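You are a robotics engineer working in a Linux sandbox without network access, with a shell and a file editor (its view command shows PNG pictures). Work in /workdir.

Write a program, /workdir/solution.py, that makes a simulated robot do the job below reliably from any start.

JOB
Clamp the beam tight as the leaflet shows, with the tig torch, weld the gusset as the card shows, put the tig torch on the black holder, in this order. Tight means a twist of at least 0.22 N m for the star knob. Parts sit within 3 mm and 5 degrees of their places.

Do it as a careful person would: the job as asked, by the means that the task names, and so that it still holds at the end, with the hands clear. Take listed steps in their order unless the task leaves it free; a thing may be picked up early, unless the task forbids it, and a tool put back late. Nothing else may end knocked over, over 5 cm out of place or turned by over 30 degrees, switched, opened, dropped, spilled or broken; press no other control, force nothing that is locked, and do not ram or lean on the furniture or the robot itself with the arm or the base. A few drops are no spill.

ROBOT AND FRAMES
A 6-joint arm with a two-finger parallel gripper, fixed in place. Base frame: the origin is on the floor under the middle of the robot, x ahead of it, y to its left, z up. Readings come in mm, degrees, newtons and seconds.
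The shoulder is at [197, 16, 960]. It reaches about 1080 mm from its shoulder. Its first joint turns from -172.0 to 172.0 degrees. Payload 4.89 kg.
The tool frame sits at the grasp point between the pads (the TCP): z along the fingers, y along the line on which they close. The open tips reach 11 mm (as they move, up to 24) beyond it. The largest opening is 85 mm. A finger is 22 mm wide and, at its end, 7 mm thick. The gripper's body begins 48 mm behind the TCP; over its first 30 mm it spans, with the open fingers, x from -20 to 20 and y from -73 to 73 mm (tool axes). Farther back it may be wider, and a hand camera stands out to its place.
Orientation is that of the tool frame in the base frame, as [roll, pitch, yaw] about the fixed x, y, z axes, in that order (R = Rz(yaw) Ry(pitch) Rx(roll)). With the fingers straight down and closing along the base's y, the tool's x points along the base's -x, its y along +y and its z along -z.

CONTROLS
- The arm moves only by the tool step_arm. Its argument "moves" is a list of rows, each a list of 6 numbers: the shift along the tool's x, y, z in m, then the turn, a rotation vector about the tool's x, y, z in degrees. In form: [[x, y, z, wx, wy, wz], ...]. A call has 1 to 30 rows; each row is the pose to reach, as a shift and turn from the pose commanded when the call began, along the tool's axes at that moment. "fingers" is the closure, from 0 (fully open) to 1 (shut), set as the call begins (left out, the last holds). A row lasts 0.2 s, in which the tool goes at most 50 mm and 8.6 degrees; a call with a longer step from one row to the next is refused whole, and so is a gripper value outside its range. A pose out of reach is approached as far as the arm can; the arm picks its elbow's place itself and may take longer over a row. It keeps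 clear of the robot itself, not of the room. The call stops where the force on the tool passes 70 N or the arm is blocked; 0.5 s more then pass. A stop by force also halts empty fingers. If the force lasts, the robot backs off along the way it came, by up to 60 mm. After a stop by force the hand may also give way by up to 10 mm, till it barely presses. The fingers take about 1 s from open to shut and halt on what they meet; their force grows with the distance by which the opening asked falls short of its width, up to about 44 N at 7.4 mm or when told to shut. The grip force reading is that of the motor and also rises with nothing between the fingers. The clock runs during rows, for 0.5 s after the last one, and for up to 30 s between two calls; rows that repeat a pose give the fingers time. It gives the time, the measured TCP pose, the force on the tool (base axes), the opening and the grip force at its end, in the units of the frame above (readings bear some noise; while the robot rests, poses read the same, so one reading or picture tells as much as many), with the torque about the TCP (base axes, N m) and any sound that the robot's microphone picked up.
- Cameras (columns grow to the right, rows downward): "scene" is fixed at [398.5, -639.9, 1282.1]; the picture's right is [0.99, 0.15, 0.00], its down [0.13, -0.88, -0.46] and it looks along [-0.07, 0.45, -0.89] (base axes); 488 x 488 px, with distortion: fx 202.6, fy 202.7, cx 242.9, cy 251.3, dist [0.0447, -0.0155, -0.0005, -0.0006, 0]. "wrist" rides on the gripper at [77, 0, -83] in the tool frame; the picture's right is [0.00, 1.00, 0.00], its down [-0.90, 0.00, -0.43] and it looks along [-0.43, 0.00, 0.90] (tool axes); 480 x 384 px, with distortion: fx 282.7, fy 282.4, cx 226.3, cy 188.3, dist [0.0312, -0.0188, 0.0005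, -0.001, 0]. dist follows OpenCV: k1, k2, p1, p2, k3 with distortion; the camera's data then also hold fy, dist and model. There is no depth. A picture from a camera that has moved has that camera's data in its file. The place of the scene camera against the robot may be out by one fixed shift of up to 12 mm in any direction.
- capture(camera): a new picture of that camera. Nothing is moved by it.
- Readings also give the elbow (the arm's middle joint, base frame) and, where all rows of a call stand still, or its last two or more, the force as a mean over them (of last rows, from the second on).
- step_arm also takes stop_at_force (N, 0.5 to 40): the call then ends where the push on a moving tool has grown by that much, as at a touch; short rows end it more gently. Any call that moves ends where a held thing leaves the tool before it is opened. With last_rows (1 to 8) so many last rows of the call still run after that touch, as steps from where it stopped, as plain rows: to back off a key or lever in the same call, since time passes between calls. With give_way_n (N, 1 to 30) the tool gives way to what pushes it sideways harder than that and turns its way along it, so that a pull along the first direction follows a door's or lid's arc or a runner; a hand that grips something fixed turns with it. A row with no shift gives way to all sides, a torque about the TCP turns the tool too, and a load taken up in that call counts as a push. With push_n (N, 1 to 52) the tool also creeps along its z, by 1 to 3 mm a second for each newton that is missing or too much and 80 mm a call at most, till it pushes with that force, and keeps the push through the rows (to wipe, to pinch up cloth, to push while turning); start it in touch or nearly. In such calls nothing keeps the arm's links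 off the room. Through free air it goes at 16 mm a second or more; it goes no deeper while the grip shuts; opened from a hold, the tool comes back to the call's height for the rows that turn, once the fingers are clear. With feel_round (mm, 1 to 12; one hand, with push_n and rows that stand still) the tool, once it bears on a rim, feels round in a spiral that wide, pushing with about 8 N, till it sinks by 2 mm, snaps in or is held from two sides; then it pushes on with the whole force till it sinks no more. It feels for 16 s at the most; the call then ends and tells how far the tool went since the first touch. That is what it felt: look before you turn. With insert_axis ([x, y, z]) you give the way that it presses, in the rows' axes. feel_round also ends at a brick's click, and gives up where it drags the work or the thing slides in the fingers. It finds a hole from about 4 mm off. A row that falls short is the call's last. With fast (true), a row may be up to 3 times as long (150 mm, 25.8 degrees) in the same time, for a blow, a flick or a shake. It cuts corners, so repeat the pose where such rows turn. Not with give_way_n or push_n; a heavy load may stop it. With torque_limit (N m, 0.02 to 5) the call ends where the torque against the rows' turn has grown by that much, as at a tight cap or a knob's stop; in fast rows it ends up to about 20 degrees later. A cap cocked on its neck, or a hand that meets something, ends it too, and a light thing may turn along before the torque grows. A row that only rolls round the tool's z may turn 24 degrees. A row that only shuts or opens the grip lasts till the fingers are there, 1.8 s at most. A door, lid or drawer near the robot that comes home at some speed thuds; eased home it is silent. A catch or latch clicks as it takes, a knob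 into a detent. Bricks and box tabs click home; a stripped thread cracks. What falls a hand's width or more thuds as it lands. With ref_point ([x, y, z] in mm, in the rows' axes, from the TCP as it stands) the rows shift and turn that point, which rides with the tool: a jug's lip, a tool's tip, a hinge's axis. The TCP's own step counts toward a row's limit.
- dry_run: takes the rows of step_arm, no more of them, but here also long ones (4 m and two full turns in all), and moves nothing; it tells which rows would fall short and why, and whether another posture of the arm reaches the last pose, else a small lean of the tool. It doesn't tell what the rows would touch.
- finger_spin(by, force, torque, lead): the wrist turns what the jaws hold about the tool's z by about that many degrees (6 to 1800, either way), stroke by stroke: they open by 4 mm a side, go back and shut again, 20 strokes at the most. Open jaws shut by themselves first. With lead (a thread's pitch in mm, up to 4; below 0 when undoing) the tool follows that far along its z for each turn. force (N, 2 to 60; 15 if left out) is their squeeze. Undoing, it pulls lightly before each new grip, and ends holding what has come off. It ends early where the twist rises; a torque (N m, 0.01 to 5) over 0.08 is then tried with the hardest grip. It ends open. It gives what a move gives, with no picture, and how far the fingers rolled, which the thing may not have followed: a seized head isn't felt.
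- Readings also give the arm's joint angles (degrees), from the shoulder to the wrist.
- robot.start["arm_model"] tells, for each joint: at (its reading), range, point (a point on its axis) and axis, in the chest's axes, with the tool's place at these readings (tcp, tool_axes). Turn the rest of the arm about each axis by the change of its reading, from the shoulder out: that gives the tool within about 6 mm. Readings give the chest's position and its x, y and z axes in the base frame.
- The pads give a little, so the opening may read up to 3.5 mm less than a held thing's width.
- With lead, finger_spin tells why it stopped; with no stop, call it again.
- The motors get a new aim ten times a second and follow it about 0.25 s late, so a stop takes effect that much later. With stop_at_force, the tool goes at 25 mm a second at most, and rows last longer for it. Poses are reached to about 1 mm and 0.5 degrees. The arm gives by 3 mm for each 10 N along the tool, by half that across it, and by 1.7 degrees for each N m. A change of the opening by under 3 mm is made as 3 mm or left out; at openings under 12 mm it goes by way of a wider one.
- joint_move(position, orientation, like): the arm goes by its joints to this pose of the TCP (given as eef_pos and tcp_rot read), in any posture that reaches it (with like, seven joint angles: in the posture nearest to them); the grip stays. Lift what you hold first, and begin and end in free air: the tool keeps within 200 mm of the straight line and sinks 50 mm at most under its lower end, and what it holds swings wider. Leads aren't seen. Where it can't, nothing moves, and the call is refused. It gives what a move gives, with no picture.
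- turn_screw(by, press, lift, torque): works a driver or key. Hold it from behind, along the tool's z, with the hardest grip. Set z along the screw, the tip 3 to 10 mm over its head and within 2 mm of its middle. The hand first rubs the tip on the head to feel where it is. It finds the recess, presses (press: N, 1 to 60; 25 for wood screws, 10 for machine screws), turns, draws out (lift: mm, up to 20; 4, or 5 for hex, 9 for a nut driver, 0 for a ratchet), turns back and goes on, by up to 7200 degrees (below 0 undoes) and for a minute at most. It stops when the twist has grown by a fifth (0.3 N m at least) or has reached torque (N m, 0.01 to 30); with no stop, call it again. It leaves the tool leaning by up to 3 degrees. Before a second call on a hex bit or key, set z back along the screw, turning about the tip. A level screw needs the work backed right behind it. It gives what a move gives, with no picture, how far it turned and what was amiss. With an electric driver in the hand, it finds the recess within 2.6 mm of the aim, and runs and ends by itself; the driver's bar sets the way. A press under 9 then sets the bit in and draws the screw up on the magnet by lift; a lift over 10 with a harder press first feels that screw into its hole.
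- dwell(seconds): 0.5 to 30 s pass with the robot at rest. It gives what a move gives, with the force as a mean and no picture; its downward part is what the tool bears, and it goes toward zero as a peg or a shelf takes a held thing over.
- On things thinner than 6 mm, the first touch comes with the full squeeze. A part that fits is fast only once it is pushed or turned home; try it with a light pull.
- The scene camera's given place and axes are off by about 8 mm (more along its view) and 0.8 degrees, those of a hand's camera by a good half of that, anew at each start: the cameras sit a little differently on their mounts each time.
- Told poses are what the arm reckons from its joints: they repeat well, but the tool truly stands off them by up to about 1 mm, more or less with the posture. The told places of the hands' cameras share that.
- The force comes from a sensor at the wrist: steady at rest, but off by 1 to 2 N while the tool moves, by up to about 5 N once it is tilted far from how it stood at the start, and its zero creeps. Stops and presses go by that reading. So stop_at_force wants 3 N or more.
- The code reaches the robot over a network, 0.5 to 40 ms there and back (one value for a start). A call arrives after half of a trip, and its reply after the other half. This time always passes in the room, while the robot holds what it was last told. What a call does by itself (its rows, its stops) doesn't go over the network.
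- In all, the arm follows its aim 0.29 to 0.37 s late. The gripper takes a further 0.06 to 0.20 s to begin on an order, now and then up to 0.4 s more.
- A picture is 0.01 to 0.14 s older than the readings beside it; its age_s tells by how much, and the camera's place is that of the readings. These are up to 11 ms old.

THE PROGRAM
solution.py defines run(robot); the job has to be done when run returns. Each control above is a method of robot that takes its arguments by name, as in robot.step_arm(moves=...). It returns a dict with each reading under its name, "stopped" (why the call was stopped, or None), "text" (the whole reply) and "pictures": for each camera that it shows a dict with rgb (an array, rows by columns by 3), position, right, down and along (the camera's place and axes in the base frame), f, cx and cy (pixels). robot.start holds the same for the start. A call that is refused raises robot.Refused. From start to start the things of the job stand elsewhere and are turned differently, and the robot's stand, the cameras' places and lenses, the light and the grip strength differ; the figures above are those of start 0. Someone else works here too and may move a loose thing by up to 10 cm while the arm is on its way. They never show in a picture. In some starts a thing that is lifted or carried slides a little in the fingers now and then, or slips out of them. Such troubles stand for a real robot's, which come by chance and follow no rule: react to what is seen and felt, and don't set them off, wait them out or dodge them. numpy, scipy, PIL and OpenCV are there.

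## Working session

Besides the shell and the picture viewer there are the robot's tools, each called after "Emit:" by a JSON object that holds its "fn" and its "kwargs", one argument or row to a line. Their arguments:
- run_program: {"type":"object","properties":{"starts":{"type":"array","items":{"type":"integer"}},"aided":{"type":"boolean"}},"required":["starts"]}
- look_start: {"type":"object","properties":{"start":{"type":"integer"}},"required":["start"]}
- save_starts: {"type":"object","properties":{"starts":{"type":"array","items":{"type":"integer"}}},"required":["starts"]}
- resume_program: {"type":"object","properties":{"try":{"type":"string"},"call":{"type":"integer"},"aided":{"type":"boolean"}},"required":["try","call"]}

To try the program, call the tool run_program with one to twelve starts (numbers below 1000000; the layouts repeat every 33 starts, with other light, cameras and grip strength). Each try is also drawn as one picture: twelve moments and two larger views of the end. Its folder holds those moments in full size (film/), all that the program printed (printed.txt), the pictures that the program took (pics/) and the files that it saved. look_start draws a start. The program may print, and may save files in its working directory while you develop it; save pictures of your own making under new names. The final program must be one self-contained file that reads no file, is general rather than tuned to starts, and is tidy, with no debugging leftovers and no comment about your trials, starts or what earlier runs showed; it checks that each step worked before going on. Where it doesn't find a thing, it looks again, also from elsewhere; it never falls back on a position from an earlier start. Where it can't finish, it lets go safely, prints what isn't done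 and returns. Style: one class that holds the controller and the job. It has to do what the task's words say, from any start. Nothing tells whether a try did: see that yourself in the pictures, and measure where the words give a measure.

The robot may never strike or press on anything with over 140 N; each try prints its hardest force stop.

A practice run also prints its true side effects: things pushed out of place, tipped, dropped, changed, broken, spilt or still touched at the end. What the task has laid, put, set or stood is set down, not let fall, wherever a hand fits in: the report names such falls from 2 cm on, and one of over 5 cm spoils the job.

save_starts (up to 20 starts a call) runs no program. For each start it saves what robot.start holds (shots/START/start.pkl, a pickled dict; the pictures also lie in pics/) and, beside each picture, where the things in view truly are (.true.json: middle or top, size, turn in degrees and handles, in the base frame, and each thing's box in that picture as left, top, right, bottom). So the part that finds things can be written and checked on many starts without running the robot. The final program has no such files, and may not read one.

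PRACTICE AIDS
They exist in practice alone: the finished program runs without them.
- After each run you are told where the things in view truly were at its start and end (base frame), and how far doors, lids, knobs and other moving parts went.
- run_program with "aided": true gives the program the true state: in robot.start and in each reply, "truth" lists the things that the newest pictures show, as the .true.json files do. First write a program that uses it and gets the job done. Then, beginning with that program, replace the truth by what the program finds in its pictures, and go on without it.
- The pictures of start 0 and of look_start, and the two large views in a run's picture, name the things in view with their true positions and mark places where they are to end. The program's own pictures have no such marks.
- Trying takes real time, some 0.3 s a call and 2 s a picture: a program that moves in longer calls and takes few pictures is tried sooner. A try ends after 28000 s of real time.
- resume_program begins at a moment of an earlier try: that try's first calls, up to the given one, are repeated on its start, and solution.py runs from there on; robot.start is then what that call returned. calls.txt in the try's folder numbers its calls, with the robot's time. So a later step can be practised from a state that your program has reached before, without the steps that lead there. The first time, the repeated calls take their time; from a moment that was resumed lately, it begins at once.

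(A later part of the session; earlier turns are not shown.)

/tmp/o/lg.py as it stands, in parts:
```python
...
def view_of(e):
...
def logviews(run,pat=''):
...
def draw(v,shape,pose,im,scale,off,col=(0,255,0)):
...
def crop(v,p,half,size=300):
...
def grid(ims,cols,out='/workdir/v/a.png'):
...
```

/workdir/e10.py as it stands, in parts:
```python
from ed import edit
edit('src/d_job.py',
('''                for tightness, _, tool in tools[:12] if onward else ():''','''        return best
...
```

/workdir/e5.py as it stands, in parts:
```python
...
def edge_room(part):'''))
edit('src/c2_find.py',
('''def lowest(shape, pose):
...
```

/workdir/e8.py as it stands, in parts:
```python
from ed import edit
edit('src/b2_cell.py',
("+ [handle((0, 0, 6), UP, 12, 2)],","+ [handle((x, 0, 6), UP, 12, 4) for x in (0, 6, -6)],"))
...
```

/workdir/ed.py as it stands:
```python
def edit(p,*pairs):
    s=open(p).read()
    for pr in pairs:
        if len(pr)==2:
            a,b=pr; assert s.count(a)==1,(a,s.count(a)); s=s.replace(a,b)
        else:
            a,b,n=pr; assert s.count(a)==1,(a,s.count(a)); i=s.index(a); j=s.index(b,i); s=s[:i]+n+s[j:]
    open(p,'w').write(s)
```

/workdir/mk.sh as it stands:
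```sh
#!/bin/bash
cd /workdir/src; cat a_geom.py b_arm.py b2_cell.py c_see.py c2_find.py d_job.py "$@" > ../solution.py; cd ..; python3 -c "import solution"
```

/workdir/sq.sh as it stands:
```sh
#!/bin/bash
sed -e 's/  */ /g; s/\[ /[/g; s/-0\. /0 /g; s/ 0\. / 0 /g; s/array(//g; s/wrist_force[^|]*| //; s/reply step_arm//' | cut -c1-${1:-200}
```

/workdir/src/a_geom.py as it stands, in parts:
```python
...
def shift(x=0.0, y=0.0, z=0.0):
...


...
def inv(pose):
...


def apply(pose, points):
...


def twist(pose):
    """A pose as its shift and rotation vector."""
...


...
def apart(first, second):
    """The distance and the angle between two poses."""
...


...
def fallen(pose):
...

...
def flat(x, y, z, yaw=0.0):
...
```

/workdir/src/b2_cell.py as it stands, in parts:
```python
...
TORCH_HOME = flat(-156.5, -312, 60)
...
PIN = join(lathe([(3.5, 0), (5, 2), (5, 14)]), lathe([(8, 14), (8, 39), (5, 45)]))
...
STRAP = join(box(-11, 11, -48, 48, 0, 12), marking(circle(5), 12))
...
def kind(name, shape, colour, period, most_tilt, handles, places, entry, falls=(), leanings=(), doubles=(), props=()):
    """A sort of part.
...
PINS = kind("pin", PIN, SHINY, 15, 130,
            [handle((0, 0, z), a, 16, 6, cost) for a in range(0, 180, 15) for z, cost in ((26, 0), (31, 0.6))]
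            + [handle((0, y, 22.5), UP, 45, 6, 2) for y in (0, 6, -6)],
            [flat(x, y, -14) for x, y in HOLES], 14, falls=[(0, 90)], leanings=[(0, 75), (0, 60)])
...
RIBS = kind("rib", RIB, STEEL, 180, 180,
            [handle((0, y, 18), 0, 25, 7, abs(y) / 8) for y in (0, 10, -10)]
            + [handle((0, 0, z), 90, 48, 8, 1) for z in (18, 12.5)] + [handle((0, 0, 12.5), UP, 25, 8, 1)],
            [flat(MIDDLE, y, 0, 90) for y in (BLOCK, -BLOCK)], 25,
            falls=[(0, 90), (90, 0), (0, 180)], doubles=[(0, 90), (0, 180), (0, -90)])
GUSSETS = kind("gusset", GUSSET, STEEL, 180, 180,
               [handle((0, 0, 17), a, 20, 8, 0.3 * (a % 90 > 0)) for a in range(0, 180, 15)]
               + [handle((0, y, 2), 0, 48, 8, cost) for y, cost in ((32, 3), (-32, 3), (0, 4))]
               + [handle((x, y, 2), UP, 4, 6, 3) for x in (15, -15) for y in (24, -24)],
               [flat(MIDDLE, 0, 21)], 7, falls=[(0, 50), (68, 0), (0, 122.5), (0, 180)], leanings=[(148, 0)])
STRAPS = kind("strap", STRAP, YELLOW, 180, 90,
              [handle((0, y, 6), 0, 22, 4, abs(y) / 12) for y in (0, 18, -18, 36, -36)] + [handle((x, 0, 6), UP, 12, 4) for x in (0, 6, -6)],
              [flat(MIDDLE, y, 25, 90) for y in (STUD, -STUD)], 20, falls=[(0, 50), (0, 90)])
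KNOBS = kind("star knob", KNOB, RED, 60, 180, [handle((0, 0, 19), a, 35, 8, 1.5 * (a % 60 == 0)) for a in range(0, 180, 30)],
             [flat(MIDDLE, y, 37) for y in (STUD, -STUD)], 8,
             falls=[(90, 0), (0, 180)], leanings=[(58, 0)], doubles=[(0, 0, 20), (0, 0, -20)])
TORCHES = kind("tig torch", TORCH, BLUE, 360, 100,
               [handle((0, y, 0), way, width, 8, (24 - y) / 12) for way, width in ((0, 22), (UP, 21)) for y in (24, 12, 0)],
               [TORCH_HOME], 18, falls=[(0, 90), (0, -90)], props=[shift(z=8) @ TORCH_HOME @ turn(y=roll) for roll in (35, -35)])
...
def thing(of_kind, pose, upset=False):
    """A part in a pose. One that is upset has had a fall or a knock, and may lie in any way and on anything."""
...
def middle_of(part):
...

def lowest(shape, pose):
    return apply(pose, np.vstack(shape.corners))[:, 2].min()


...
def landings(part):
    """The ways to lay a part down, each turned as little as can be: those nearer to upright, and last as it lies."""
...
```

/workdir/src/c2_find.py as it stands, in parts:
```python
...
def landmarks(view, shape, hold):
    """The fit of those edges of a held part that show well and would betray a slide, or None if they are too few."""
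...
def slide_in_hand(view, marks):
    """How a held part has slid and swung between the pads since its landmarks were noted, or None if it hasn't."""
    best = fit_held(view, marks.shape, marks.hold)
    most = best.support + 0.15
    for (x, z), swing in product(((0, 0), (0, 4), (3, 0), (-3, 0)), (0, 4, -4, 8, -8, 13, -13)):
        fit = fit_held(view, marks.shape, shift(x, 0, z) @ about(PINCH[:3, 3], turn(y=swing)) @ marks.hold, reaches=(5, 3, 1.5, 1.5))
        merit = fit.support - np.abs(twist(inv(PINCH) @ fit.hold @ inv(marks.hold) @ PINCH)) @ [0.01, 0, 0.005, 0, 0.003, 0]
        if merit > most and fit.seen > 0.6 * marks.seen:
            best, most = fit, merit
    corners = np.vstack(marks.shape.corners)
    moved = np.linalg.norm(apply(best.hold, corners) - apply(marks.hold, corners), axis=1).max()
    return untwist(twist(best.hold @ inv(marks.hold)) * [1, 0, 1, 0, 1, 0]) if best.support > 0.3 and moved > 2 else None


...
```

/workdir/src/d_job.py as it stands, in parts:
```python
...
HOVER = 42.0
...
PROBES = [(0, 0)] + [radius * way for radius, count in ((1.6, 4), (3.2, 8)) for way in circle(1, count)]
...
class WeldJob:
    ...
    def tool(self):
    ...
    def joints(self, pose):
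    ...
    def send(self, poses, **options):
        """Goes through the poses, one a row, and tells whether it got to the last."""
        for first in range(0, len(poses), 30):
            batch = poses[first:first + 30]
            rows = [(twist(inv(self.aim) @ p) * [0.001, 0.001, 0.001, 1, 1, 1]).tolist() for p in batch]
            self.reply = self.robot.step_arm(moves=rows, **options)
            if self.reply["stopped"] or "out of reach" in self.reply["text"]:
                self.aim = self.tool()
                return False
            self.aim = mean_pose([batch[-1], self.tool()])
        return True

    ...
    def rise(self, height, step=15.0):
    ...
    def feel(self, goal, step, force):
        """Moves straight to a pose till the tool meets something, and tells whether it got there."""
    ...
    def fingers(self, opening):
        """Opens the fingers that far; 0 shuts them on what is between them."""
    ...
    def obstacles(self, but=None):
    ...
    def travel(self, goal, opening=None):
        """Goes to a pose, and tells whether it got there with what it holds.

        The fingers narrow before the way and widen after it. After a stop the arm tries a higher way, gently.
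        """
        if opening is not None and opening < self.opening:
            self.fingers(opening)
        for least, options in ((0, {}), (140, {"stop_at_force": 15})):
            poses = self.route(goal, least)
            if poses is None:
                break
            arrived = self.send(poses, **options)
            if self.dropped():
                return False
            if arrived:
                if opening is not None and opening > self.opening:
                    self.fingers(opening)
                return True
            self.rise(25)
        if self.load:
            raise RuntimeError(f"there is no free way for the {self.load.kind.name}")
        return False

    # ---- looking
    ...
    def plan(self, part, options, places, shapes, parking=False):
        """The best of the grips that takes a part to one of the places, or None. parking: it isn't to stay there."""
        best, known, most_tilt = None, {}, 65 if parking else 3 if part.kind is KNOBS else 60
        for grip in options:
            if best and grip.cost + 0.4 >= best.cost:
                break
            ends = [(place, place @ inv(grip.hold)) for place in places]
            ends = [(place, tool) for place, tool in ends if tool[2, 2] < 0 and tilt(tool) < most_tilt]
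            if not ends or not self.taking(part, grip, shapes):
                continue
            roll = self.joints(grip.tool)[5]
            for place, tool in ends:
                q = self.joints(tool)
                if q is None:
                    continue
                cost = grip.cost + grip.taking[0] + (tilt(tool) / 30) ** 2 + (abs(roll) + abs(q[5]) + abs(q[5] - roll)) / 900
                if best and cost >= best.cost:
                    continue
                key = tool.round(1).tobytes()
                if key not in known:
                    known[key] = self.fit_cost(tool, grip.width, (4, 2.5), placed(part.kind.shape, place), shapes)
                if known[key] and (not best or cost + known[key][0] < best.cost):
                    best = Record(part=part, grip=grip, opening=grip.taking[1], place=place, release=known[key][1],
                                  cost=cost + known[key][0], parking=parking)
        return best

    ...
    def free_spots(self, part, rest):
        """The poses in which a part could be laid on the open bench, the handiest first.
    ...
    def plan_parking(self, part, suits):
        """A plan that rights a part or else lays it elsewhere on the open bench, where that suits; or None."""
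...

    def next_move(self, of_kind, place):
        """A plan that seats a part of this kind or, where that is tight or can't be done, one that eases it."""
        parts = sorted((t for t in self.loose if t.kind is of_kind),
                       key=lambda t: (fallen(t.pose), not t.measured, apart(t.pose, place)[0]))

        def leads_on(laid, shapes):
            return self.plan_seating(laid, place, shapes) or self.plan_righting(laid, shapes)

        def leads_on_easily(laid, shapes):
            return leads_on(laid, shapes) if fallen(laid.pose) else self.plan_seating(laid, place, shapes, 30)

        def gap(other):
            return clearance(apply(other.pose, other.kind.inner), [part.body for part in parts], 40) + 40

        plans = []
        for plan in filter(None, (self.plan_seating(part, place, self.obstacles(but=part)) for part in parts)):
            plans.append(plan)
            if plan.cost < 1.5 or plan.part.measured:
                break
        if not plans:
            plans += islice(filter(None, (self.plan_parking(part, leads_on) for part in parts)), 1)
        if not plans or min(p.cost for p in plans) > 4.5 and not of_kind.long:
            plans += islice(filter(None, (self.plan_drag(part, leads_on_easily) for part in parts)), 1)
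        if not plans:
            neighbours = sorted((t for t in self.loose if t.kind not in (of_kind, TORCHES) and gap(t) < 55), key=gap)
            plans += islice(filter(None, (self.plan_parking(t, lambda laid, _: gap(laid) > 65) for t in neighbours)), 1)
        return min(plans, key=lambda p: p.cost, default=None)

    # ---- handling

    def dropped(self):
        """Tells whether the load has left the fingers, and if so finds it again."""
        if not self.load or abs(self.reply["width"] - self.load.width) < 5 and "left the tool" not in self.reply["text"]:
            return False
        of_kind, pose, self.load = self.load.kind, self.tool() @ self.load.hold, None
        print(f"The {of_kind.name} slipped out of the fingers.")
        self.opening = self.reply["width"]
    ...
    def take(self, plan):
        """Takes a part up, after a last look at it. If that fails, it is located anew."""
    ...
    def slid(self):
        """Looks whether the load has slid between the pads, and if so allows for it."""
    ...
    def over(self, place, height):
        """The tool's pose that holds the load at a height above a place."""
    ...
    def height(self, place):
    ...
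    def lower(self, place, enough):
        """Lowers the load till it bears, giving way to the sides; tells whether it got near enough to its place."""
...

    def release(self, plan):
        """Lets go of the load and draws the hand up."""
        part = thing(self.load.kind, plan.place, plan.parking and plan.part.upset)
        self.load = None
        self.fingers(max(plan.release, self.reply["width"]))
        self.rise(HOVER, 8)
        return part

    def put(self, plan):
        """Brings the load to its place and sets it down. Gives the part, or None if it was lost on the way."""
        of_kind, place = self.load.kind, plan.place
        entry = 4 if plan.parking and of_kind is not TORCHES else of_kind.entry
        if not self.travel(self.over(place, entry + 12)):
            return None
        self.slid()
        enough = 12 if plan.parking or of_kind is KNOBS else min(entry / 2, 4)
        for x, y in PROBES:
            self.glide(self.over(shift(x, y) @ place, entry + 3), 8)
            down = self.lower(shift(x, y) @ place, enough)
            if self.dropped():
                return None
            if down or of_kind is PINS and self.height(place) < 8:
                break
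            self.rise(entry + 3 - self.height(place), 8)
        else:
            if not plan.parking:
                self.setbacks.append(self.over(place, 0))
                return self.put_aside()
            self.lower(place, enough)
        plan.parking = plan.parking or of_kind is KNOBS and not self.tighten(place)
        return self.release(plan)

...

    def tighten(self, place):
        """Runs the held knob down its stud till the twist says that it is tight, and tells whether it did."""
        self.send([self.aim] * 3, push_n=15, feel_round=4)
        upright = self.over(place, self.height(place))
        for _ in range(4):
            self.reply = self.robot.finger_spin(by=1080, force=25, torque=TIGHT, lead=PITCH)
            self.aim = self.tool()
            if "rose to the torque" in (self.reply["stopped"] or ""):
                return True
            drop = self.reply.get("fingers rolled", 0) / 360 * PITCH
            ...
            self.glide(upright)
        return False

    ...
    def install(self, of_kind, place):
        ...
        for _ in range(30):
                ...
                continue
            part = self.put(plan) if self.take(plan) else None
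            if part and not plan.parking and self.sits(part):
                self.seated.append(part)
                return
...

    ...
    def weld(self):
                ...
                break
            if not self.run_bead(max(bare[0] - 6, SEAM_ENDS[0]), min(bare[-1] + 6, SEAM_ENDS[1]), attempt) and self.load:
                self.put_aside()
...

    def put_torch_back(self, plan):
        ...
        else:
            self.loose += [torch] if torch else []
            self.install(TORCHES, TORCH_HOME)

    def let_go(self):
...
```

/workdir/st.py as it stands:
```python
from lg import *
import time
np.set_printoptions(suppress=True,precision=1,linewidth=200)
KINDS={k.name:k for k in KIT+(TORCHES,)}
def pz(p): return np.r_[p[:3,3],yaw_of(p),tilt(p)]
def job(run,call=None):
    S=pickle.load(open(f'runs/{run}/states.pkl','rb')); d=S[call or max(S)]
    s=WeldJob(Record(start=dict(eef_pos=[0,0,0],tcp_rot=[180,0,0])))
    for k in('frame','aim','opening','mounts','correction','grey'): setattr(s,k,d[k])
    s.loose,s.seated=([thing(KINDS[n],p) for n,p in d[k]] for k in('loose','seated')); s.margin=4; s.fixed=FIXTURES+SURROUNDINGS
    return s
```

```bash
cd /workdir && cat > t32.py <<'E'
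from st import *
V=[v for v in logviews('028_start131','strap') if v.call in(258,261)]
ims=[]
for v in V:
    P=v.tool@v.hold
    im,sc,off=crop(v,apply(P,[0,0,6]),55,420); draw(v,STRAP,P,im,sc,off); ims.append(im[::-1,::-1])
    print(v.call,twist(v.hold),[t for t in v.truth if 'strap' in t['name']])
V=[v for v in logviews('028_start124','loc pin')]
for v in V:
    im,sc,off=crop(v,np.array([-29.2,-169,0]),45,210); draw(v,PIN,flat(-29.2,-169,-14),im,sc,off) if v is V[0] else 0; ims.append(im[::-1,::-1])
    print(v.call,[(apply(inv(v.frame),t['centre']).round(),t['tilt']) for t in v.truth if 'pin' in t['name'] and 'centre' in t])
a=np.vstack([np.hstack(ims[:2]),np.hstack(ims[2:])]); cv2.imwrite('v/a.png',a)
E
python3 t32.py; tail -12 runs/028_start124/calls.txt | cut -c1-200; grep '^\[118' runs/028_start124/dev.txt | head -12
```

```text
258 [   0.3    0.    25.9 -127.3 -127.3    0. ] [{'name': 'clamp strap', 'centre': [849.0, -339.0, 746.0], 'size': [22.0, 96.0, 12.0], 'yaw': -82.0, 'tilt': 0, 'foot_top_z': [740.0, 752.0]}, {'name': 'clamp strap', 'centre': [602.0, -384.0, 746.0], 'size': [22.0, 96.0, 12.0], 'yaw': 178.0, 'tilt': 0, 'foot_top_z': [740.0, 752.0]}]
261 [   0.3    0.    25.9 -127.3 -127.3    0. ] [{'name': 'clamp strap', 'centre': [710.0, -106.0, 820.0], 'size': [22.0, 96.0, 12.0], 'yaw': -90.0, 'tilt': 26, 'foot_top_z': [793.0, 846.0]}, {'name': 'clamp strap', 'centre': [602.0, -384.0, 746.0], 'size': [22.0, 96.0, 12.0], 'yaw': 178.0, 'tilt': 0, 'foot_top_z': [740.0, 752.0]}]
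112 [(array([-165.,  279.,    5.]), 0), (array([ 41., 447.,   5.]), 0), (array([ 52., 130.,  10.]), 0), (array([147., 426.,   5.]), 0), (array([  52., -130.,   10.]), 0), (array([  -6., -172.,    9.]), 90)]
114 [(array([-165.,  279.,    5.]), 0), (array([ 41., 447.,   5.]), 0), (array([ 52., 130.,  10.]), 0), (array([147., 426.,   5.]), 0), (array([  52., -130.,   10.]), 0), (array([  -6., -172.,    9.]), 90)]
116 [(array([-165.,  279.,    5.]), 0), (array([ 41., 447.,   5.]), 0), (array([ 52., 130.,  10.]), 0), (array([147., 426.,   5.]), 0), (array([  52., -130.,   10.]), 0), (array([  -6., -172.,    9.]), 90)]
118 [(array([-165.,  279.,    5.]), 0), (array([ 41., 447.,   5.]), 0), (array([ 52., 130.,  10.]), 0), (array([147., 426.,   5.]), 0), (array([  52., -130.,   10.]), 0), (array([  -6., -172.,    9.]), 90)]
123 190.0 s step_arm
124 191.3 s step_arm
125 191.3 s capture
126 192.8 s step_arm
127 195.1 s step_arm
128 195.1 s capture
129 196.5 s step_arm
130 198.8 s step_arm
131 199.8 s step_arm
132 201.6 s step_arm
133 203.5 s step_arm
134 205.3 s step_arm
[118 t=178]  .     pin [  -7. -172.    8.] 90 3 0.62 0.79 233 0.0 True
[118 t=178]  .     pin [  -3. -173.   -3.] 49 10 0.57 0.67 108 11.0 0
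[118 t=178]  .     pin [ -11. -170.    9.] 100 174 0.38 0.89 197 9.3 0
[118 t=178]  .     pin [ -10. -171.    5.] 107 173 0.36 0.95 207 9.7 0
[118 t=178]  .     pin [ -10. -171.    5.] 76 -1 0.42 0.74 189 7.4 0
[118 t=178]  .     pin [ -12. -169.   13.] 90 171 0.38 0.55 191 9.5 0
[118 t=178]  .     pin [   7. -171.    3.] 67 -177 0.36 0.73 177 8.7 0
[118 t=178]  .     pin [  -5. -171.   11.] 74 175 0.42 0.53 203 8.3 0
[118 t=178]  .     pin [   3. -172.    4.] 106 7 0.32 0.76 241 9.3 0
[118 t=178]  .     pin [  -5. -170.    8.] 81 174 0.37 0.56 206 8.6 0
[118 t=178]  .     pin [   1. -170.   10.] 64 173 0.37 0.54 211 8.6 0
[118 t=178]  .     pin [  -6. -169.   12.] 108 -9 0.36 0.37 237 9.3 0
```

View /workdir/v/a.png

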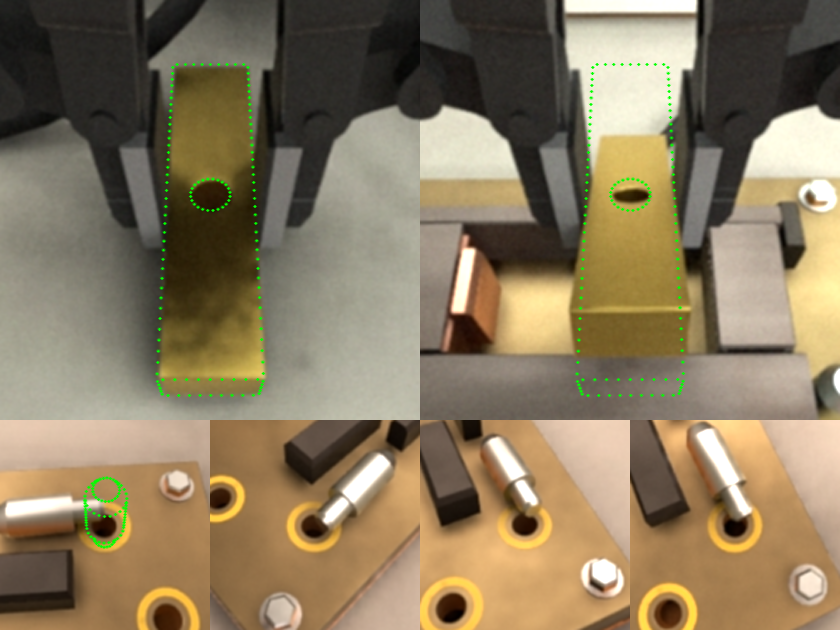

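```bash
cd /workdir && export OMP_NUM_THREADS=1 && cat > e11.py <<'E'
from ed import edit
edit('src/d_job.py',
('''        if self.load:
            raise RuntimeError(f"there is no free way for the {self.load.kind.name}")
        return False
''','''        return False
'''),
('''    def next_move(self, of_kind, place):''','''        def leads_on(laid''','''    def plan_toward(self, place, parts):
        """A plan that seats one of these parts or, where that is tight or can't be done, one that eases it."""
        parts = sorted(parts, key=lambda t: (fallen(t.pose), not t.measured, apart(t.pose, place)[0]))
        of_kind = parts[0].kind

'''),
('''        return min(plans, key=lambda p: p.cost, default=None)
''','''        return min(plans, key=lambda p: p.cost, default=None)

    def next_move(self, of_kind, place):
        """The next plan toward filling a place. Whatever lies loose on the jig is dealt with first."""
        for stray in filter(on_jig, self.loose):
            plan = self.plan_toward(place, [stray]) if stray.kind is of_kind else self.plan_parking(stray, lambda *_: True)
            if plan:
                return plan
        return self.plan_toward(place, [t for t in self.loose if t.kind is of_kind])
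'''),
('''            roll = self.joints(grip.tool)[5]
''','''            start = self.joints(grip.tool)
            roll = 0 if start is None else start[5]
'''),
('''    def release(self, plan):''','''    def tighten(self''','''    def release(self, place, opening, upset):
        """Lets go of the load and draws the hand up. Gives the part as it should lie."""
        part, self.load = thing(self.load.kind, place, upset), None
        self.fingers(max(opening, self.reply["width"]))
        self.rise(HOVER, 8)
        return part

    def put(self, plan):
        """Brings the load to its place and sets it down. Gives the part, or None if it is lost or still held."""
        of_kind, place = self.load.kind, plan.place
        entry = 4 if plan.parking and of_kind is not TORCHES else of_kind.entry
        if not self.travel(self.over(place, entry + 12)):
            return None
        self.slid()
        enough = 12 if plan.parking or of_kind is KNOBS else min(entry / 2, 4)
        for x, y in PROBES:
            self.feel(self.over(shift(x, y) @ place, entry + 3), 4, 10)
            down = self.lower(shift(x, y) @ place, enough)
            if self.dropped():
                return None
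            if down or of_kind is PINS and self.height(place) < 8 or plan.parking and of_kind is not TORCHES:
                plan.parking = plan.parking or of_kind is KNOBS and not self.tighten(place)
                return self.release(place, plan.release, plan.parking and plan.part.upset)
            blocked = self.height(place) > entry + 4
            self.rise(entry + 12 if blocked else entry + 3 - self.height(place), 8)
            if blocked:
                break
        self.setbacks.append(self.over(place, 0))
        return None

    def put_aside(self):
        """Lays the load on the open bench, or failing that on what is below it. The torch goes on its holder."""
        if not self.load or self.dropped():
            return
        self.slid()
        part = thing(self.load.kind, self.tool() @ self.load.hold, upset=self.load.kind is not TORCHES)
        grip = Record(tool=self.tool(), hold=self.load.hold, width=self.load.width, cost=0, taking=(0, self.opening))
        spots = chain([TORCH_HOME] * (part.kind is TORCHES), *(islice(self.free_spots(part, rest), 200) for rest in landings(part)[::-1]))
        plans = (self.plan(part, [grip], [shift(z=lift) @ spot], self.obstacles(), parking=True) for spot in spots for lift in (0, 5, 10))
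        for plan in islice(filter(None, plans), 12):
            laid = self.put(plan)
            if not self.load:
                self.loose += [laid] if laid else []
                return
        self.feel(shift(z=-300) @ self.aim, 5, 6)
        self.loose.append(self.release(self.tool() @ self.load.hold, self.load.width + 8, upset=True))

'''),
('''            part = self.put(plan) if self.take(plan) else None
''','''            part = self.put(plan) if self.take(plan) else None
            self.put_aside()
'''),
('''SEAM_ENDS[1]), attempt) and self.load:''','''SEAM_ENDS[1]), attempt):'''),
('''            self.loose += [torch] if torch else []
''','''            self.loose += [torch] if torch else []
            self.put_aside()
'''),
('''        if self.load:
            self.put_aside()
        self.fingers(FULL''','''        self.put_aside()
        self.fingers(FULL'''),
)
edit('src/b2_cell.py',('''def lowest(shape''','''def on_jig(part):
    return (np.abs(middle_of(part)[:2]) < (76, 200)).all()


def lowest(shape'''))
edit('src/c2_find.py',('''    for (x, z), swing in product(((0, 0), (0, 4), (3, 0), (-3, 0)), (0, 4, -4, 8, -8, 13, -13)):
''','''    swings = {side * angle for angle in (0, 4, 8, 13, 19, 26, 34, 43) for side in (1, -1)}
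    for (x, z), swing in product(((0, 0), (0, 4), (3, 0), (-3, 0)), swings):
'''))
E
python3 e11.py && ./mk.sh dev.py && ls t*.py | tr '\n' ' '; grep -l slide_in_hand t*.py
```

```text
t10.py t11.py t12.py t13.py t14.py t15.py t16.py t2.py t3.py t30.py t31.py t32.py t4.py t5.py t6.py t7.py t8.py t9.py t_cal.py t_ik.py tb.py tf.py tp.py tp2.py tp3.py 
```

```bash
cd /workdir && export OMP_NUM_THREADS=1 && cat > t33.py <<'E'
from st import *
import sys,glob
TN={'locating pin':PINS,'channel rib':RIBS,'gusset':GUSSETS,'clamp strap':STRAPS,'star knob':KNOBS,'tig torch':TORCHES}
def true(v,k,hold):
    mid=apply(v.frame@v.tool@hold,k.middle)
    c=[t for t in v.truth or () if 'centre' in t and TN.get(t['name']) is k and np.linalg.norm(np.array(t['centre'])-mid)<40]
    return ((v.frame@v.tool)[:3,:3].T@(np.array(c[0]['centre'])-mid),c[0]['tilt'],np.degrees(np.arccos((v.tool@hold)[2,2]))) if c else (np.zeros(3),0,0)
n=0; T=0
for run in sys.argv[1:]:
    marks=None
    for e in pickle.load(open(f'{run}/log.pkl','rb')):
        if not e['tag'].startswith(('grasped','held')) or e['hold'] is None: continue
        k=KINDS[e['tag'].split(' ',1)[1]]
        if k.long: continue
        v=view_of(e)
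        if e['tag'].startswith('grasped'): marks=landmarks(v,k.shape,v.hold); hold=v.hold; continue
        if marks is None: continue
        t0=time.time(); s=slide_in_hand(v,marks); T+=time.time()-t0; n+=1
        if s is not None: hold=s@hold; marks.hold=s@marks.hold
        d,a,b=true(v,k,hold)
        if s is not None or abs(a-b)>3 or np.abs(d).max()>3: print(run[5:],v.call,k.name,'slide',None if s is None else twist(s)[[0,2,4]],'left',d,a,round(b),flush=True)
print(n,T/n)
E
(python3 t33.py runs/026* > /tmp/a.txt 2>&1 & python3 t33.py runs/028* > /tmp/b.txt 2>&1; wait; cat /tmp/a.txt /tmp/b.txt) | ./sq.sh 150
```

```text
Traceback (most recent call last):
 File "/workdir/t33.py", line 18, in <module>
 t0=time.time(); s=slide_in_hand(v,marks); T+=time.time()-t0; n+=1
 ~~~~~~~~~~~~~^^^^^^^^^
 File "c2_find", line 194, in slide_in_hand
 File "c2_find", line 171, in fit_held
 File "c_see", line 128, in fit_pose
 File "c_see", line 103, in fit_edges
 File "c_see", line 70, in edge_matches
 File "c_see", line 31, in sample
cv2.error: OpenCV(4.12.0) /io/opencv/modules/imgproc/src/imgwarp.cpp:1703: error: (-215:Assertion failed) !_map1.empty() in function 'remap'

028_start100 277 rib slide [0.1 3.7 -1.1] left [0.8 -0.8 0 ] 1 1
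Traceback (most recent call last):
 File "/workdir/t33.py", line 18, in <module>
 t0=time.time(); s=slide_in_hand(v,marks); T+=time.time()-t0; n+=1
 ~~~~~~~~~~~~~^^^^^^^^^
 File "c2_find", line 194, in slide_in_hand
 File "c2_find", line 171, in fit_held
 File "c_see", line 128, in fit_pose
 File "c_see", line 103, in fit_edges
 File "c_see", line 70, in edge_matches
 File "c_see", line 31, in sample
cv2.error: OpenCV(4.12.0) /io/opencv/modules/imgproc/src/imgwarp.cpp:1703: error: (-215:Assertion failed) !_map1.empty() in function 'remap'
```

```bash
cd /workdir && sed -n 1,140p src/c_see.py
```

```text
# --------------------------------------------------------------------------------------- seeing
# A view holds an undistorted picture, the camera's pose and a mask of what the hand leaves free.


def straightened(picture):
    """The picture without lens distortion, scaled so that its light parts are about 1."""
    f, cx, cy = picture["f"], picture["cx"], picture["cy"]
    lens = np.array([[f, 0, cx], [0, picture.get("fy", f), cy], [0, 0, 1]])
    ideal = np.array([[f, 0, cx], [0, f, cy], [0, 0, 1]])
    rgb = np.asarray(picture["rgb"], np.float32)
    maps = cv2.initUndistortRectifyMap(lens, np.asarray(picture.get("dist", np.zeros(5)), float), None, ideal,
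                                       rgb.shape[1::-1], cv2.CV_32FC1)
    image = cv2.remap(rgb, *maps, cv2.INTER_CUBIC, borderMode=cv2.BORDER_REPLICATE)
    return cv2.GaussianBlur(image, (0, 0), 0.6) / np.float32(max(np.percentile(rgb[:220].mean(2), 80), 20))


def pixels(view, local):
    """Where points given in the camera's frame lie in the picture."""
    return local[..., :2] / np.maximum(local[..., 2:], 1.0) * view.f + view.centre


def project(view, points):
    return pixels(view, apply(inv(view.pose), points))


def sample(image, uv, outside=0.0):
    """Reads an image at an array of pixel positions with two or more leading axes."""
    uv = np.asarray(uv, np.float32)
    values = cv2.remap(image, uv.reshape(len(uv), -1, 2), None, cv2.INTER_LINEAR,
                       borderMode=cv2.BORDER_CONSTANT, borderValue=(outside,) * 3)
    return values.reshape(uv.shape[:-1] + image.shape[2:])


def free_mask(view, margin):
    """1 where the picture shows the room, 0 where it shows the hand and along its border."""
    mask = np.zeros(view.image.shape[:2], np.uint8)
    for block in hand_blocks(view.opening)[:9]:
        corners = project(view, apply(view.tool, list(product(block[:2], block[2:4], block[4:]))))
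        cv2.fillConvexPoly(mask, cv2.convexHull(np.clip(corners, -3000, 3000).round().astype(np.int32)), 1)
    mask[[0, -1]] = mask[:, [0, -1]] = 1
    return (cv2.distanceTransform(1 - mask, cv2.DIST_L2, 3) > margin).astype(np.float32)


def level_grid(x0, x1, y0, y1, z, step):
    x, y = np.meshgrid(np.arange(x0, x1, step), np.arange(y0, y1, step), indexing="ij")
    return np.stack([x, y, np.full_like(x, z, dtype=float)], -1)


def peaks(score, floor, spacing, most):
    """The indices of the highest local maxima of a map."""
    tops = np.argwhere((score >= ndimage.maximum_filter(score, spacing)) & (score > floor))
    return [tuple(t) for t in tops[np.argsort(-score[tuple(tops.T)])][:most]]


def facing(shape, eye):
    """The edge samples that show from a point, and which of them are on the outline."""
    s = shape.samples
    first, second = (((eye - s[:, :3]) * s[:, k:k + 3]).sum(1) > 0 for k in (6, 9))
    keep = (first != second) | (first & second & (s[:, 12] == 0))
    keep[keep] = ~hidden(s[keep, :3], eye, shape.solids)
    return s[keep], (first != second)[keep]


def edge_matches(view, shape, relative, blockers, reach):
    """Pairs the shape's visible edge samples with the picture's edges up to reach pixels off."""
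    s, outline = facing(shape, inv(relative)[:3, 3])
    local = apply(relative, s[:, :3])
    keep = (sample(view.free, pixels(view, local)[None])[0] > 0.99) & (local[:, 2] > 20)
    keep[keep] = ~hidden(apply(view.pose, local[keep]), view.pose[:3, 3], blockers, 0.0)
    s, outline, local = s[keep], outline[keep], local[keep]
    if len(s) < 3:
        return None
    uv = pixels(view, local)
    along = pixels(view, local + s[:, 3:6] @ relative[:3, :3].T) - uv
    length = np.linalg.norm(along, axis=1) * local[:, 2] / view.f
    along = unit(along)
    normal = along[:, ::-1] * [1, -1]
    offsets = np.arange(-reach - 1, reach + 1.01, 0.5)
    line = uv[:, None] + offsets[:, None] * normal[:, None]
    profile = sum(sample(view.edges, line + k * along[:, None]) for k in (-1.2, 0, 1.2)) / 3
    slope = np.linalg.norm(profile[:, 2:] - profile[:, :-2], axis=2)
    before, middle, after = slope[:, :-2], slope[:, 1:-1], slope[:, 2:]
    merit = (middle >= before) * (middle > after) * middle ** 0.6 * np.exp(-(offsets[2:-2] / reach) ** 2)
    best = np.arange(len(s)), merit.argmax(1)
    bend = np.maximum(2 * middle[best] - before[best] - after[best], 1e-6)
    offset = offsets[2:-2][best[1]] + np.clip(0.25 * (after[best] - before[best]) / bend, -0.25, 0.25)
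    contrast = (merit[best] > 0) * middle[best] ** 2 / (middle[best] ** 2 + 0.03 ** 2)
    return Record(view=view, samples=s, normal=normal, goal=(uv * normal).sum(1) + offset, offset=offset,
                  contrast=contrast, share=np.minimum(length, 1) * np.where(outline, 1.0, 0.4))


def fit_edges(views, shape, locate, spread, blockers=(), reaches=(5, 4, 2.5, 1.5, 1.5)):
    """Finds the numbers x that lay the shape, at locate(view, x) in each camera, on the pictures' edges.

    spread is how far each number is expected to stray from 0. Also gives the share of the visible
    edges that the pictures bear out, and how many samples were visible.
    """
    spread = np.asarray(spread, float)
    x = np.zeros(len(spread))
    for reach in reaches:
        found = [edge_matches(v, shape, locate(v, x), blockers, reach) for v in views]
        found = [m for m in found if m]
        if not found:
            return x, 0.0, 0.0

        def misfit(numbers):
            return np.concatenate([(pixels(m.view, apply(locate(m.view, numbers), m.samples[:, :3])) * m.normal).sum(1) - m.goal
                                   for m in found])

        share = np.concatenate([m.share for m in found])
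        trust = share * np.concatenate([m.contrast for m in found])
        start = misfit(x)
        slopes = np.stack([(misfit(x + d) - start) / 0.01 for d in np.diag(0.01 * spread)], 1)
        step = np.zeros(len(x))
        for _ in range(4):
            weight = trust / (1 + ((start + slopes @ step) / (0.35 * reach)) ** 2)
            step = -np.linalg.solve(slopes.T * weight @ slopes + np.eye(len(x)), slopes.T * weight @ start + x / spread)
        x = x + step * spread
    return x, trust @ np.exp(-(start + slopes @ step) ** 2) / share.sum(), share.sum()


def fit_pose(views, shape, pose, axes, spread, blockers=(), reaches=(5, 4, 2.5, 1.5, 1.5)):
    """Refines a pose; spread gives the leeway of three shifts along the axes and three turns about them."""
    loose, rest = np.flatnonzero(spread), inv(axes) @ pose
    moved = lambda x: axes @ untwist(np.bincount(loose, x, 6)) @ rest
    x, support, seen = fit_edges(views, shape, lambda view, x: inv(view.pose) @ moved(x),
                                 np.asarray(spread, float)[loose], blockers, reaches)
    return Record(pose=moved(x), support=support, seen=seen)


def ring_spots(view, middle, reach=420):
    """Where yellow rings with a dark middle lie on the level plane through a point."""
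    step = 1.5
    grid = level_grid(middle[0] - reach, middle[0] + reach, middle[1] - reach, middle[1] + reach, middle[2], step)
    uv = project(view, grid)
    level = sample(view.image, uv)
    yellow = level[..., :2].min(2) - 0.6 * level[..., 2]
    radius = np.hypot(*np.mgrid[-10:11, -10:11]) * step
```

```bash
cd /workdir && export OMP_NUM_THREADS=1 && cat > e12.py <<'E'
from ed import edit
edit('src/c_see.py',('''    values = cv2.remap(image, uv.reshape(len(uv), -1, 2), None, cv2.INTER_LINEAR,
                       borderMode=cv2.BORDER_CONSTANT, borderValue=(outside,) * 3)
''','''    if not uv.size:
        return np.zeros(uv.shape[:-1] + image.shape[2:], np.float32)
    values = cv2.remap(image, uv.reshape(len(uv), -1, 2), None, cv2.INTER_LINEAR,
                       borderMode=cv2.BORDER_CONSTANT, borderValue=(outside,) * 3)
'''))
E
python3 e12.py; (python3 t33.py runs/026* runs/025* > /tmp/a.txt 2>&1 & python3 t33.py runs/028* runs/024* > /tmp/b.txt 2>&1; wait; cat /tmp/a.txt /tmp/b.txt) | ./sq.sh 150
```

```text
026_start107 278 strap slide [0. 1.8 0.9] left [-0.5 -0.6 0.5] 0 1
026_start112 260 rib slide [-0.3 3.6 -1. ] left [1. -0.6 -0.9] 1 1
026_start112 275 rib slide [-0.1 4.3 -1.6] left [1.3 -0.2 -1.6] 1 2
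026_start118 261 rib slide [-0.4 3.6 -0.7] left [0.7 -0.6 -0.7] 0 1
026_start118 276 gusset slide [0.2 1.3 0.9] left [-1. 0.5 2.7] 0 1
026_start118 330 gusset slide None left [-0.9 0.5 3.6] 3 0
026_start119 225 rib slide [-0.2 4. 0.2] left [0.1 -0.6 -0.3] 0 0
025_start15 837 star knob slide None left [1.6 -3.2 -0.6] 32 0
025_start15 945 tig torch slide [-0.5 -0.1 3.3] left [-2.4 0.6 3.9] 4 3
025_start16 1485 gusset slide None left [-3. 0.5 -1.6] 0 0
025_start5 2210 strap slide None left [-1.9 -0.6 -0.3] 180 0
025_start5 2264 strap slide None left [-1.1 0.4 -1.2] 180 0
025_start5 2287 strap slide None left [-0.1 -0.4 -1.2] 180 0
025_start5 2341 strap slide None left [-0.5 -0.8 -1.4] 180 0
025_start5 2364 strap slide None left [0.3 -0.3 -0.8] 180 0
025_start9 1932 gusset slide None left [1.3 0.9 -0.5] 5 0
254 0.22666271371165597
028_start100 277 rib slide [0.1 3.7 -1.1] left [0.8 -0.8 0 ] 1 1
028_start103 523 tig torch slide [-1.1 3.9 4.7] left [-0.6 -0.4 -1. ] 5 4
028_start121 280 strap slide [-1.9 2.8 -0.8] left [-1.1 0.4 -2.1] 0 1
028_start125 360 tig torch slide [-1.4 3.8 3.5] left [-1.9 0.4 -1.4] 3 4
028_start125 362 tig torch slide [-0.8 0 2.8] left [-2.7 0.9 0.4] 3 3
028_start127 151 pin slide None left [-3.5 0.5 15.4] 12 0
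028_start127 205 pin slide [1.9 -0.6 -9.6] left [0.8 -1.2 0 ] 10 10
028_start129 370 gusset slide None left [1.2 1.1 3.1] 0 0
028_start129 431 strap slide [0.2 4.1 -1.2] left [2. -0.7 -2.3] 0 1
028_start130 249 rib slide [-0.8 3.5 0 ] left [1.9 -1.4 0 ] 1 0
028_start130 264 rib slide [-0.7 0 5.3] left [-2.5 -0.3 2.6] 1 5
028_start131 261 strap slide [-8.1 2.5 26.8] left [-0.7 -0.1 1.4] 26 27
024_start93 263 rib slide None left [0.9 -0.2 -0.2] 90 0
024_start93 317 rib slide None left [0.6 0 0. ] 91 0
024_start93 331 rib slide None left [-0.6 -0.1 -0.5] 90 0
024_start93 385 rib slide None left [-0.9 -0.3 -0.9] 90 0
024_start93 399 rib slide None left [-1. -0.1 0.5] 90 0
024_start93 453 rib slide None left [-1.1 0 -0.4] 91 0
243 0.226401040583481
```

```bash
cd /workdir && W=150 ./rep.sh 028_start127 028_start130 028_start129 | sed 's/t=[0-9]*//' | cut -c1-150 | awk '{k=$0; gsub(/[-0-9. ]+/,"",k); if (k!=p || n<2) print; n=(k==p)?n+1:0; p=k}' | head -90
```

```text
## 028_start127
[64 ] survey missing [] [] 104
[151 ] held [0. 0 0. 0 0 0.] w 15.5 true [-4. 0.5 15.4] tilt 12/0
[154 ] lower False [-0.2 0.3 12.2 -0.1 0 0 ]
[158 ] lower False [0.1 -0.4 12.4 -0.1 0 0 ]
[162 ] lower False [0.1 0.1 12.1 -0.1 0 0 ]
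[205 ] held [1.9 0 -0.6 0 -9.6 0 ] w 15.5 true [0.5 -1.2 0 ] tilt 10/10 CHANGED
[288 ] held [0. 0 0. 0 0 -0.] w 8.1 true [-2.3 0.1 0.4] tilt 0/0
[426 ] seam 49.0..60.0
[440 ] touch (-43.0, 2.0) -1.0202675267651529 [1.45, -0.44, 0.07] [-14.4 -42.8 24.2]
[445 ] seam 119.0..155.0
## 028_start130
[66 ] survey missing [] [('pin', [-223.8, 293.1, -17.9, 0 , 6. ])), ('pin', [-148.7, 137.2, -10. , 176.9, 90. ]))] 112
[125 ] lower True [-0.1 -0.5 2.8 0 0.1 -0.1]
[144 ] plan PARK [-97.5 498.8 -10. 176.9 90. ] pin [-148.7 137.2 -10. 176.9 90. ] c0.1 lean 0/0 skew 0 open 30/24 2s
[153 ] plan PARK [-97.6 498.4 -10. 175.8 90. ] pin [-149.1 136.9 -11.5 175.8 87.6] c0.1 lean 0/2 skew 0 open 30/24 4s
[176 ] plan pin [-97.9 497.5 -10. 175.8 90. ] c7.1 lean 40/50 skew 0 open 30/24 2s
[188 ] lower True [0.2 -0.6 1.7 -0.1 -0.2 0.2]
[215 ] plan flat bar [-101.3 -127.7 -18. 174.1 0 ] c2.6 lean 20/20 skew 0 open 14/16 1s
[224 ] plan flat bar [-101.4 -127. -18. 174.1 0 ] c2.6 lean 20/20 skew 0 open 14/16 1s
[249 ] held [-0.8 0 3.5 0 0 0 ] w 24.8 true [0.9 -0.1 0.1] tilt 1/0 CHANGED
[254 ] sits rib d[-0.9 -1.7 0 0. 0 -0.5] sup 0.65 col 0.78 seen 43
[264 ] held [-0.7 0 0 0 5.3 0 ] w 24.8 true [-2.4 -0.7 2.8] tilt 1/5 CHANGED
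[267 ] lower False [0.2 -0.1 24.9 -0.5 0.1 -0.1]
[271 ] lower False [0.2 0.5 25.1 -0.2 -0.1 -0.1]
[275 ] lower False [-0.1 -0.3 25. -0.2 -0.1 -0.1]
[278 ] lower True [0.2 0.8 3.9 0.1 0.3 -0.1]
[294 ] lower False [0.8 0 6.2 0 0 0.2]
[298 ] lower False [0. -0.1 6.5 0 0 0.2]
[302 ] lower False [0.1 -0.1 7. 0.1 0.1 0.1]
[347 ] lower True [-0.2 -0.3 1.7 0 0 0.1]
[393 ] plan PARK [-210. -70. -18. 174.1 0 ] strap [105.9 -261.6 -18. 174.1 0 ] c7.2 lean 38/38 skew 30 open 52/30 3s
[398 ] plan PARK [-210. -70. -18. 174.2 0 ] strap [105.8 -261.4 -18. 174.2 0 ] c7.2 lean 38/37 skew 30 open 52/30 3s
[453 ] plan PARK [-150. -160. -18. 4.7 0 ] star knob [-20.6 -271.5 -18. 4.7 0 ] c0.1 lean 5/5 skew 0 open 49/43 0s
[484 ] lower True [0.3 0.6 8.7 0 0. 0 ]
[485 ]  eef_pos: [470.1, -675.4, 837.2] | tcp_rot: [-180.0, -0.8, 134.6] | mean force: [0.0, -0.18, 7.65] | width: 35.2 | the tool went since th
[508 ] seam 53.0..85.0
[522 ] touch (-43.0, 2.0) -0.7905079228535214 [-0.75, 0.2, 1.57] [-14.1 -42.6 24.4]
[527 ] seam 161.0..197.0
## 028_start129
[66 ] survey missing [] [('pin', [86. , 422.6, -10. , 43.8, 90. ]))] 88
[105 ]  eef_pos: [689.1, 19.0, 817.7] | tcp_rot: [-179.9, 0.2, -89.9] | width: 0.0 | stopped in row 1: the held thing left the tool; the commande
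[114 ] locate pin [-113.2 268.3 -16.3 0.1 0.2] -> WIDE upset [[-108.9, 271. , -12.4, 150. , 80.7])] d[-0.2 1.2 0.7 1.9 -0.7 -0.2] sup 0.21 col 0.
[114 ] take False 85.1
[126 ] lower False [0.1 1.4 25.3 0.2 0 -0.2]
[127 ]  eef_pos: [853.2, -118.9, 846.8] | tcp_rot: [179.9, 0.0, 179.8] | width: 0.0 | stopped in row 3: the held thing left the tool; the command
[136 ] locate pin [51.9 129.9 -18.7 -90.2 0.2] -> WIDE upset [[50.6, 130.4, -13. , 0 , 0 ])] d[-0.8 -1.1 0.1 -2.5 2.8 -0.9] sup 0.23 col 0.04 see
[174 ] plan pin [-108.9 271. -12.4 150. 80.7] c5.2 lean 40/41 skew 0 open 30/24 2s
[183 ] plan pin [-108.6 270.6 -12.6 149.6 81.2] c5.3 lean 40/41 skew 0 open 30/24 1s
[199 ] plan PARK [-106.2 514.4 -10. 43.8 90. ] pin [86. 422.6 -10. 43.8 90. ] c0.3 lean 0/0 skew 0 open 30/24 2s
[208 ] plan PARK [-106. 514.2 -10. 44.7 90. ] pin [85.8 422.5 -10. 44.7 90. ] c0.3 lean 0/0 skew 0 open 30/24 2s
[231 ] plan pin [-106.9 515.9 -10. 44.6 90. ] c7.1 lean 40/50 skew 0 open 30/24 1s
[247 ] sits pin d[2.5 0.1 0 0. 0 0. ] sup 0.69 col 0.67 seen 46
[256 ] SITS True d[-0.6 -0.3 0 -0.5 0.8 0 ] sup 0.66 col 0.58 seen 178
[324 ] locate rib [127.2 293.1 -18. 20. 0 ] -> WIDE [[161.8, 236.1, -18. , 23.1, 0 ])] d[0.6 -0.2 0 0. 0 -0.6] sup 0.38 col 0.18 seen 396
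[324 ] take False 85.1
[340 ] plan rib [161.8 236.1 -18. 23.1 0 ] c3.1 lean 30/30 skew 0 open 39/33 2s
[345 ] plan rib [162. 235.1 -18. 22.9 0 ] c3.3 lean 30/30 skew 0 open 39/33 1s
[370 ] held [0. 0 0. 0 0 -0.] w 19.9 true [0.2 0.7 3.4] tilt 0/0
[373 ] lower False [0.1 -0.8 5.8 0.3 0 -0.1]
[377 ] lower False [0.8 -0.6 6.4 -0.4 -0.4 -0.1]
[381 ] lower False [0.4 -1.2 5.9 -0.2 -0.2 0.5]
[385 ] lower True [0.8 -0.3 3.4 0 -0.2 0.5]
[404 ] plan PUSH [78.8 -366.4 -18. 115. 0 ] [-7.8 -316.4 -18. 115. 0 ] [76.8 -364.9 20.3 -35. 150. ] c5.0 3s
[409 ] plan PUSH [78.1 -366. -18. 115. 0 ] [-8.5 -316. -18. 115. 0 ] [76. -364.6 20.3 -35. 150. ] c5.0 3s
[415 ]  eef_pos: [844.6, -593.5, 778.0] | tcp_rot: [179.8, -30.9, -34.7] | width: 0.0 | stopped in row 14: the force on the tool changed by as mu
[421 ] plan strap [44.9 -347. -18. 111.5 0 ] c3.7 lean 40/40 skew 0 open 36/30 0s
[431 ] held [0.2 0 4.1 0 -1.2 0 ] w 22.0 true [2.2 -0.1 -2.5] tilt 0/1 CHANGED
[434 ] lower False [-0.4 0.3 19.6 -0.2 0.2 0.2]
[453 ] lower True [-0.7 0.4 8. 0.1 0.1 0.1]
[454 ]  eef_pos: [811.5, -354.2, 836.7] | tcp_rot: [-178.9, -0.2, 58.1] | mean force: [-0.39, -0.84, 8.52] | width: 35.1 | the tool went since th
[462 ] plan PARK [-60. -250. -18. 28.3 0 ] star knob [89.7 -265.1 -18. 28.3 0 ] c1.6 lean 15/15 skew 0 open 49/43 1s
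[467 ] plan PARK [-60. -250. -18. 28.3 0 ] star knob [88.9 -264.9 -18. 28.3 0 ] c1.6 lean 15/15 skew 0 open 49/43 1s
[500 ]  eef_pos: [810.7, -144.3, 836.9] | tcp_rot: [179.9, 0.9, -1.1] | mean force: [1.02, -0.57, 8.21] | width: 35.1 | the tool went since the 
[523 ] seam 72.0..92.0
[537 ] touch (-43.0, 2.0) -1.0127182022744563 [-0.45, -1.05, 0.85] [-14.7 -42.5 24. ]
[542 ] seam 148.0..175.0
```

```bash
cd /workdir && grep -v '\]  \. ' runs/028_start127/dev.txt | awk -F'[][ ]' '$2>=148 && $2<=172' | ./sq.sh 130 | head -20;  grep -v '\]  \. ' runs/028_start129/dev.txt | awk -F'[][ ]' '$2>=120 && $2<=127' | ./sq.sh 130; cat > t32.py <<'E'
from st import *
ims=[]
for run,calls in (('028_start127',(140,152)),('028_start129',(118,126)),('028_start130',(259,265))):
  for v in logviews(run,'grasped|held'):
    if calls[0]<=v.call<=calls[1]:
        k=KINDS[v.tag.split(' ',1)[1]]; P=v.tool@v.hold
        im,sc,off=crop(v,apply(v.tool,[0,0,24]),38,280); draw(v,k.shape,P,im,sc,off); ims.append(im[::-1,::-1])
grid(ims[::2]+ims[1::2],3)
E
python3 t32.py
```

```text
[148 t=238] grasped sup 0.69 n 17 w 15.9 true [0.6 -0.6 -0.2] tilt 1/0
[149 t=240] take True 15.9 hold dev [0.3 0 0.5 0 0 0. ]
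[151 t=244] held [0. 0 0. 0 0 0.] w 15.5 true [-4. 0.5 15.4] tilt 12/0 
[153 t=248] felt at [1. 0.1 16.3] F [0.5 0.4 0.2] T [-6. 4. 1.]
[154 t=249] felt at [-0.6 0.1 16.2] F [0.1 0.6 0.1] T [-8. -3. 0.]
[154 t=249] lower False [-0.2 0.3 12.2 -0.1 0 0 ]
[157 t=253] felt at [-0.3 -0.1 16.4] F [0.3 0.3 -0.3] T [-5. 2. 0.]
[158 t=254] felt at [0. 0 16.4] F [0.2 -0.1 -0.1] T [-1. -1. 1.]
[158 t=254] lower False [0.1 -0.4 12.4 -0.1 0 0 ]
[161 t=258] felt at [0.2 -0.2 16.2] F [0.1 0.1 -0.3] T [-4. -1. 0.]
[162 t=259] felt at [0. 0.1 16.1] F [0.3 0 0.3] T [-4. -1. 1.]
[162 t=259] lower False [0.1 0.1 12.1 -0.1 0 0 ]
[165 t=263] felt at [0.1 0.4 15.7] F [-0.2 0.2 -0.2] T [-4. -1. -1.]
[166 t=264] felt at [0. 0 15.7] F [0.4 0.1 0.3] T [-4. 1. -1.]
[166 t=264] lower False [-0.4 0 11.7 -0.1 0 0 ]
[169 t=268] felt at [0.3 0 16. ] F [0.4 -0.2 -0.3] T [2. 2. 0.]
[170 t=269] felt at [0. 0 16.] F [0.3 0 0.3] T [-2. 1. 0.]
[170 t=269] lower False [0 0.3 12. -0.1 0 0 ]
[121 t=193] grasped sup 0.80 n 17 w 16.0 true [0.9 0.8 0.4] tilt 1/0
[122 t=194] take True 16.0 hold dev [-0.2 0 0. 0 0. 0 ]
[124 t=198] held [0. 0 0. 0 0. 0.] w 16.0 true [1.1 -0.2 1. ] tilt 1/0 
[126 t=200] felt at [1.2 -0.1 29.3] F [-2. 0 12.2] T [5. 5. 1.]
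[126 t=200] lower False [0.1 1.4 25.3 0.2 0 -0.2]
[127 t=200]  eef_pos: [853.2, -118.9, 846.8] | tcp_rot: [179.9, 0.0, 179.8] | width: 0.0 | stopped in row 3: the held thing left t
```

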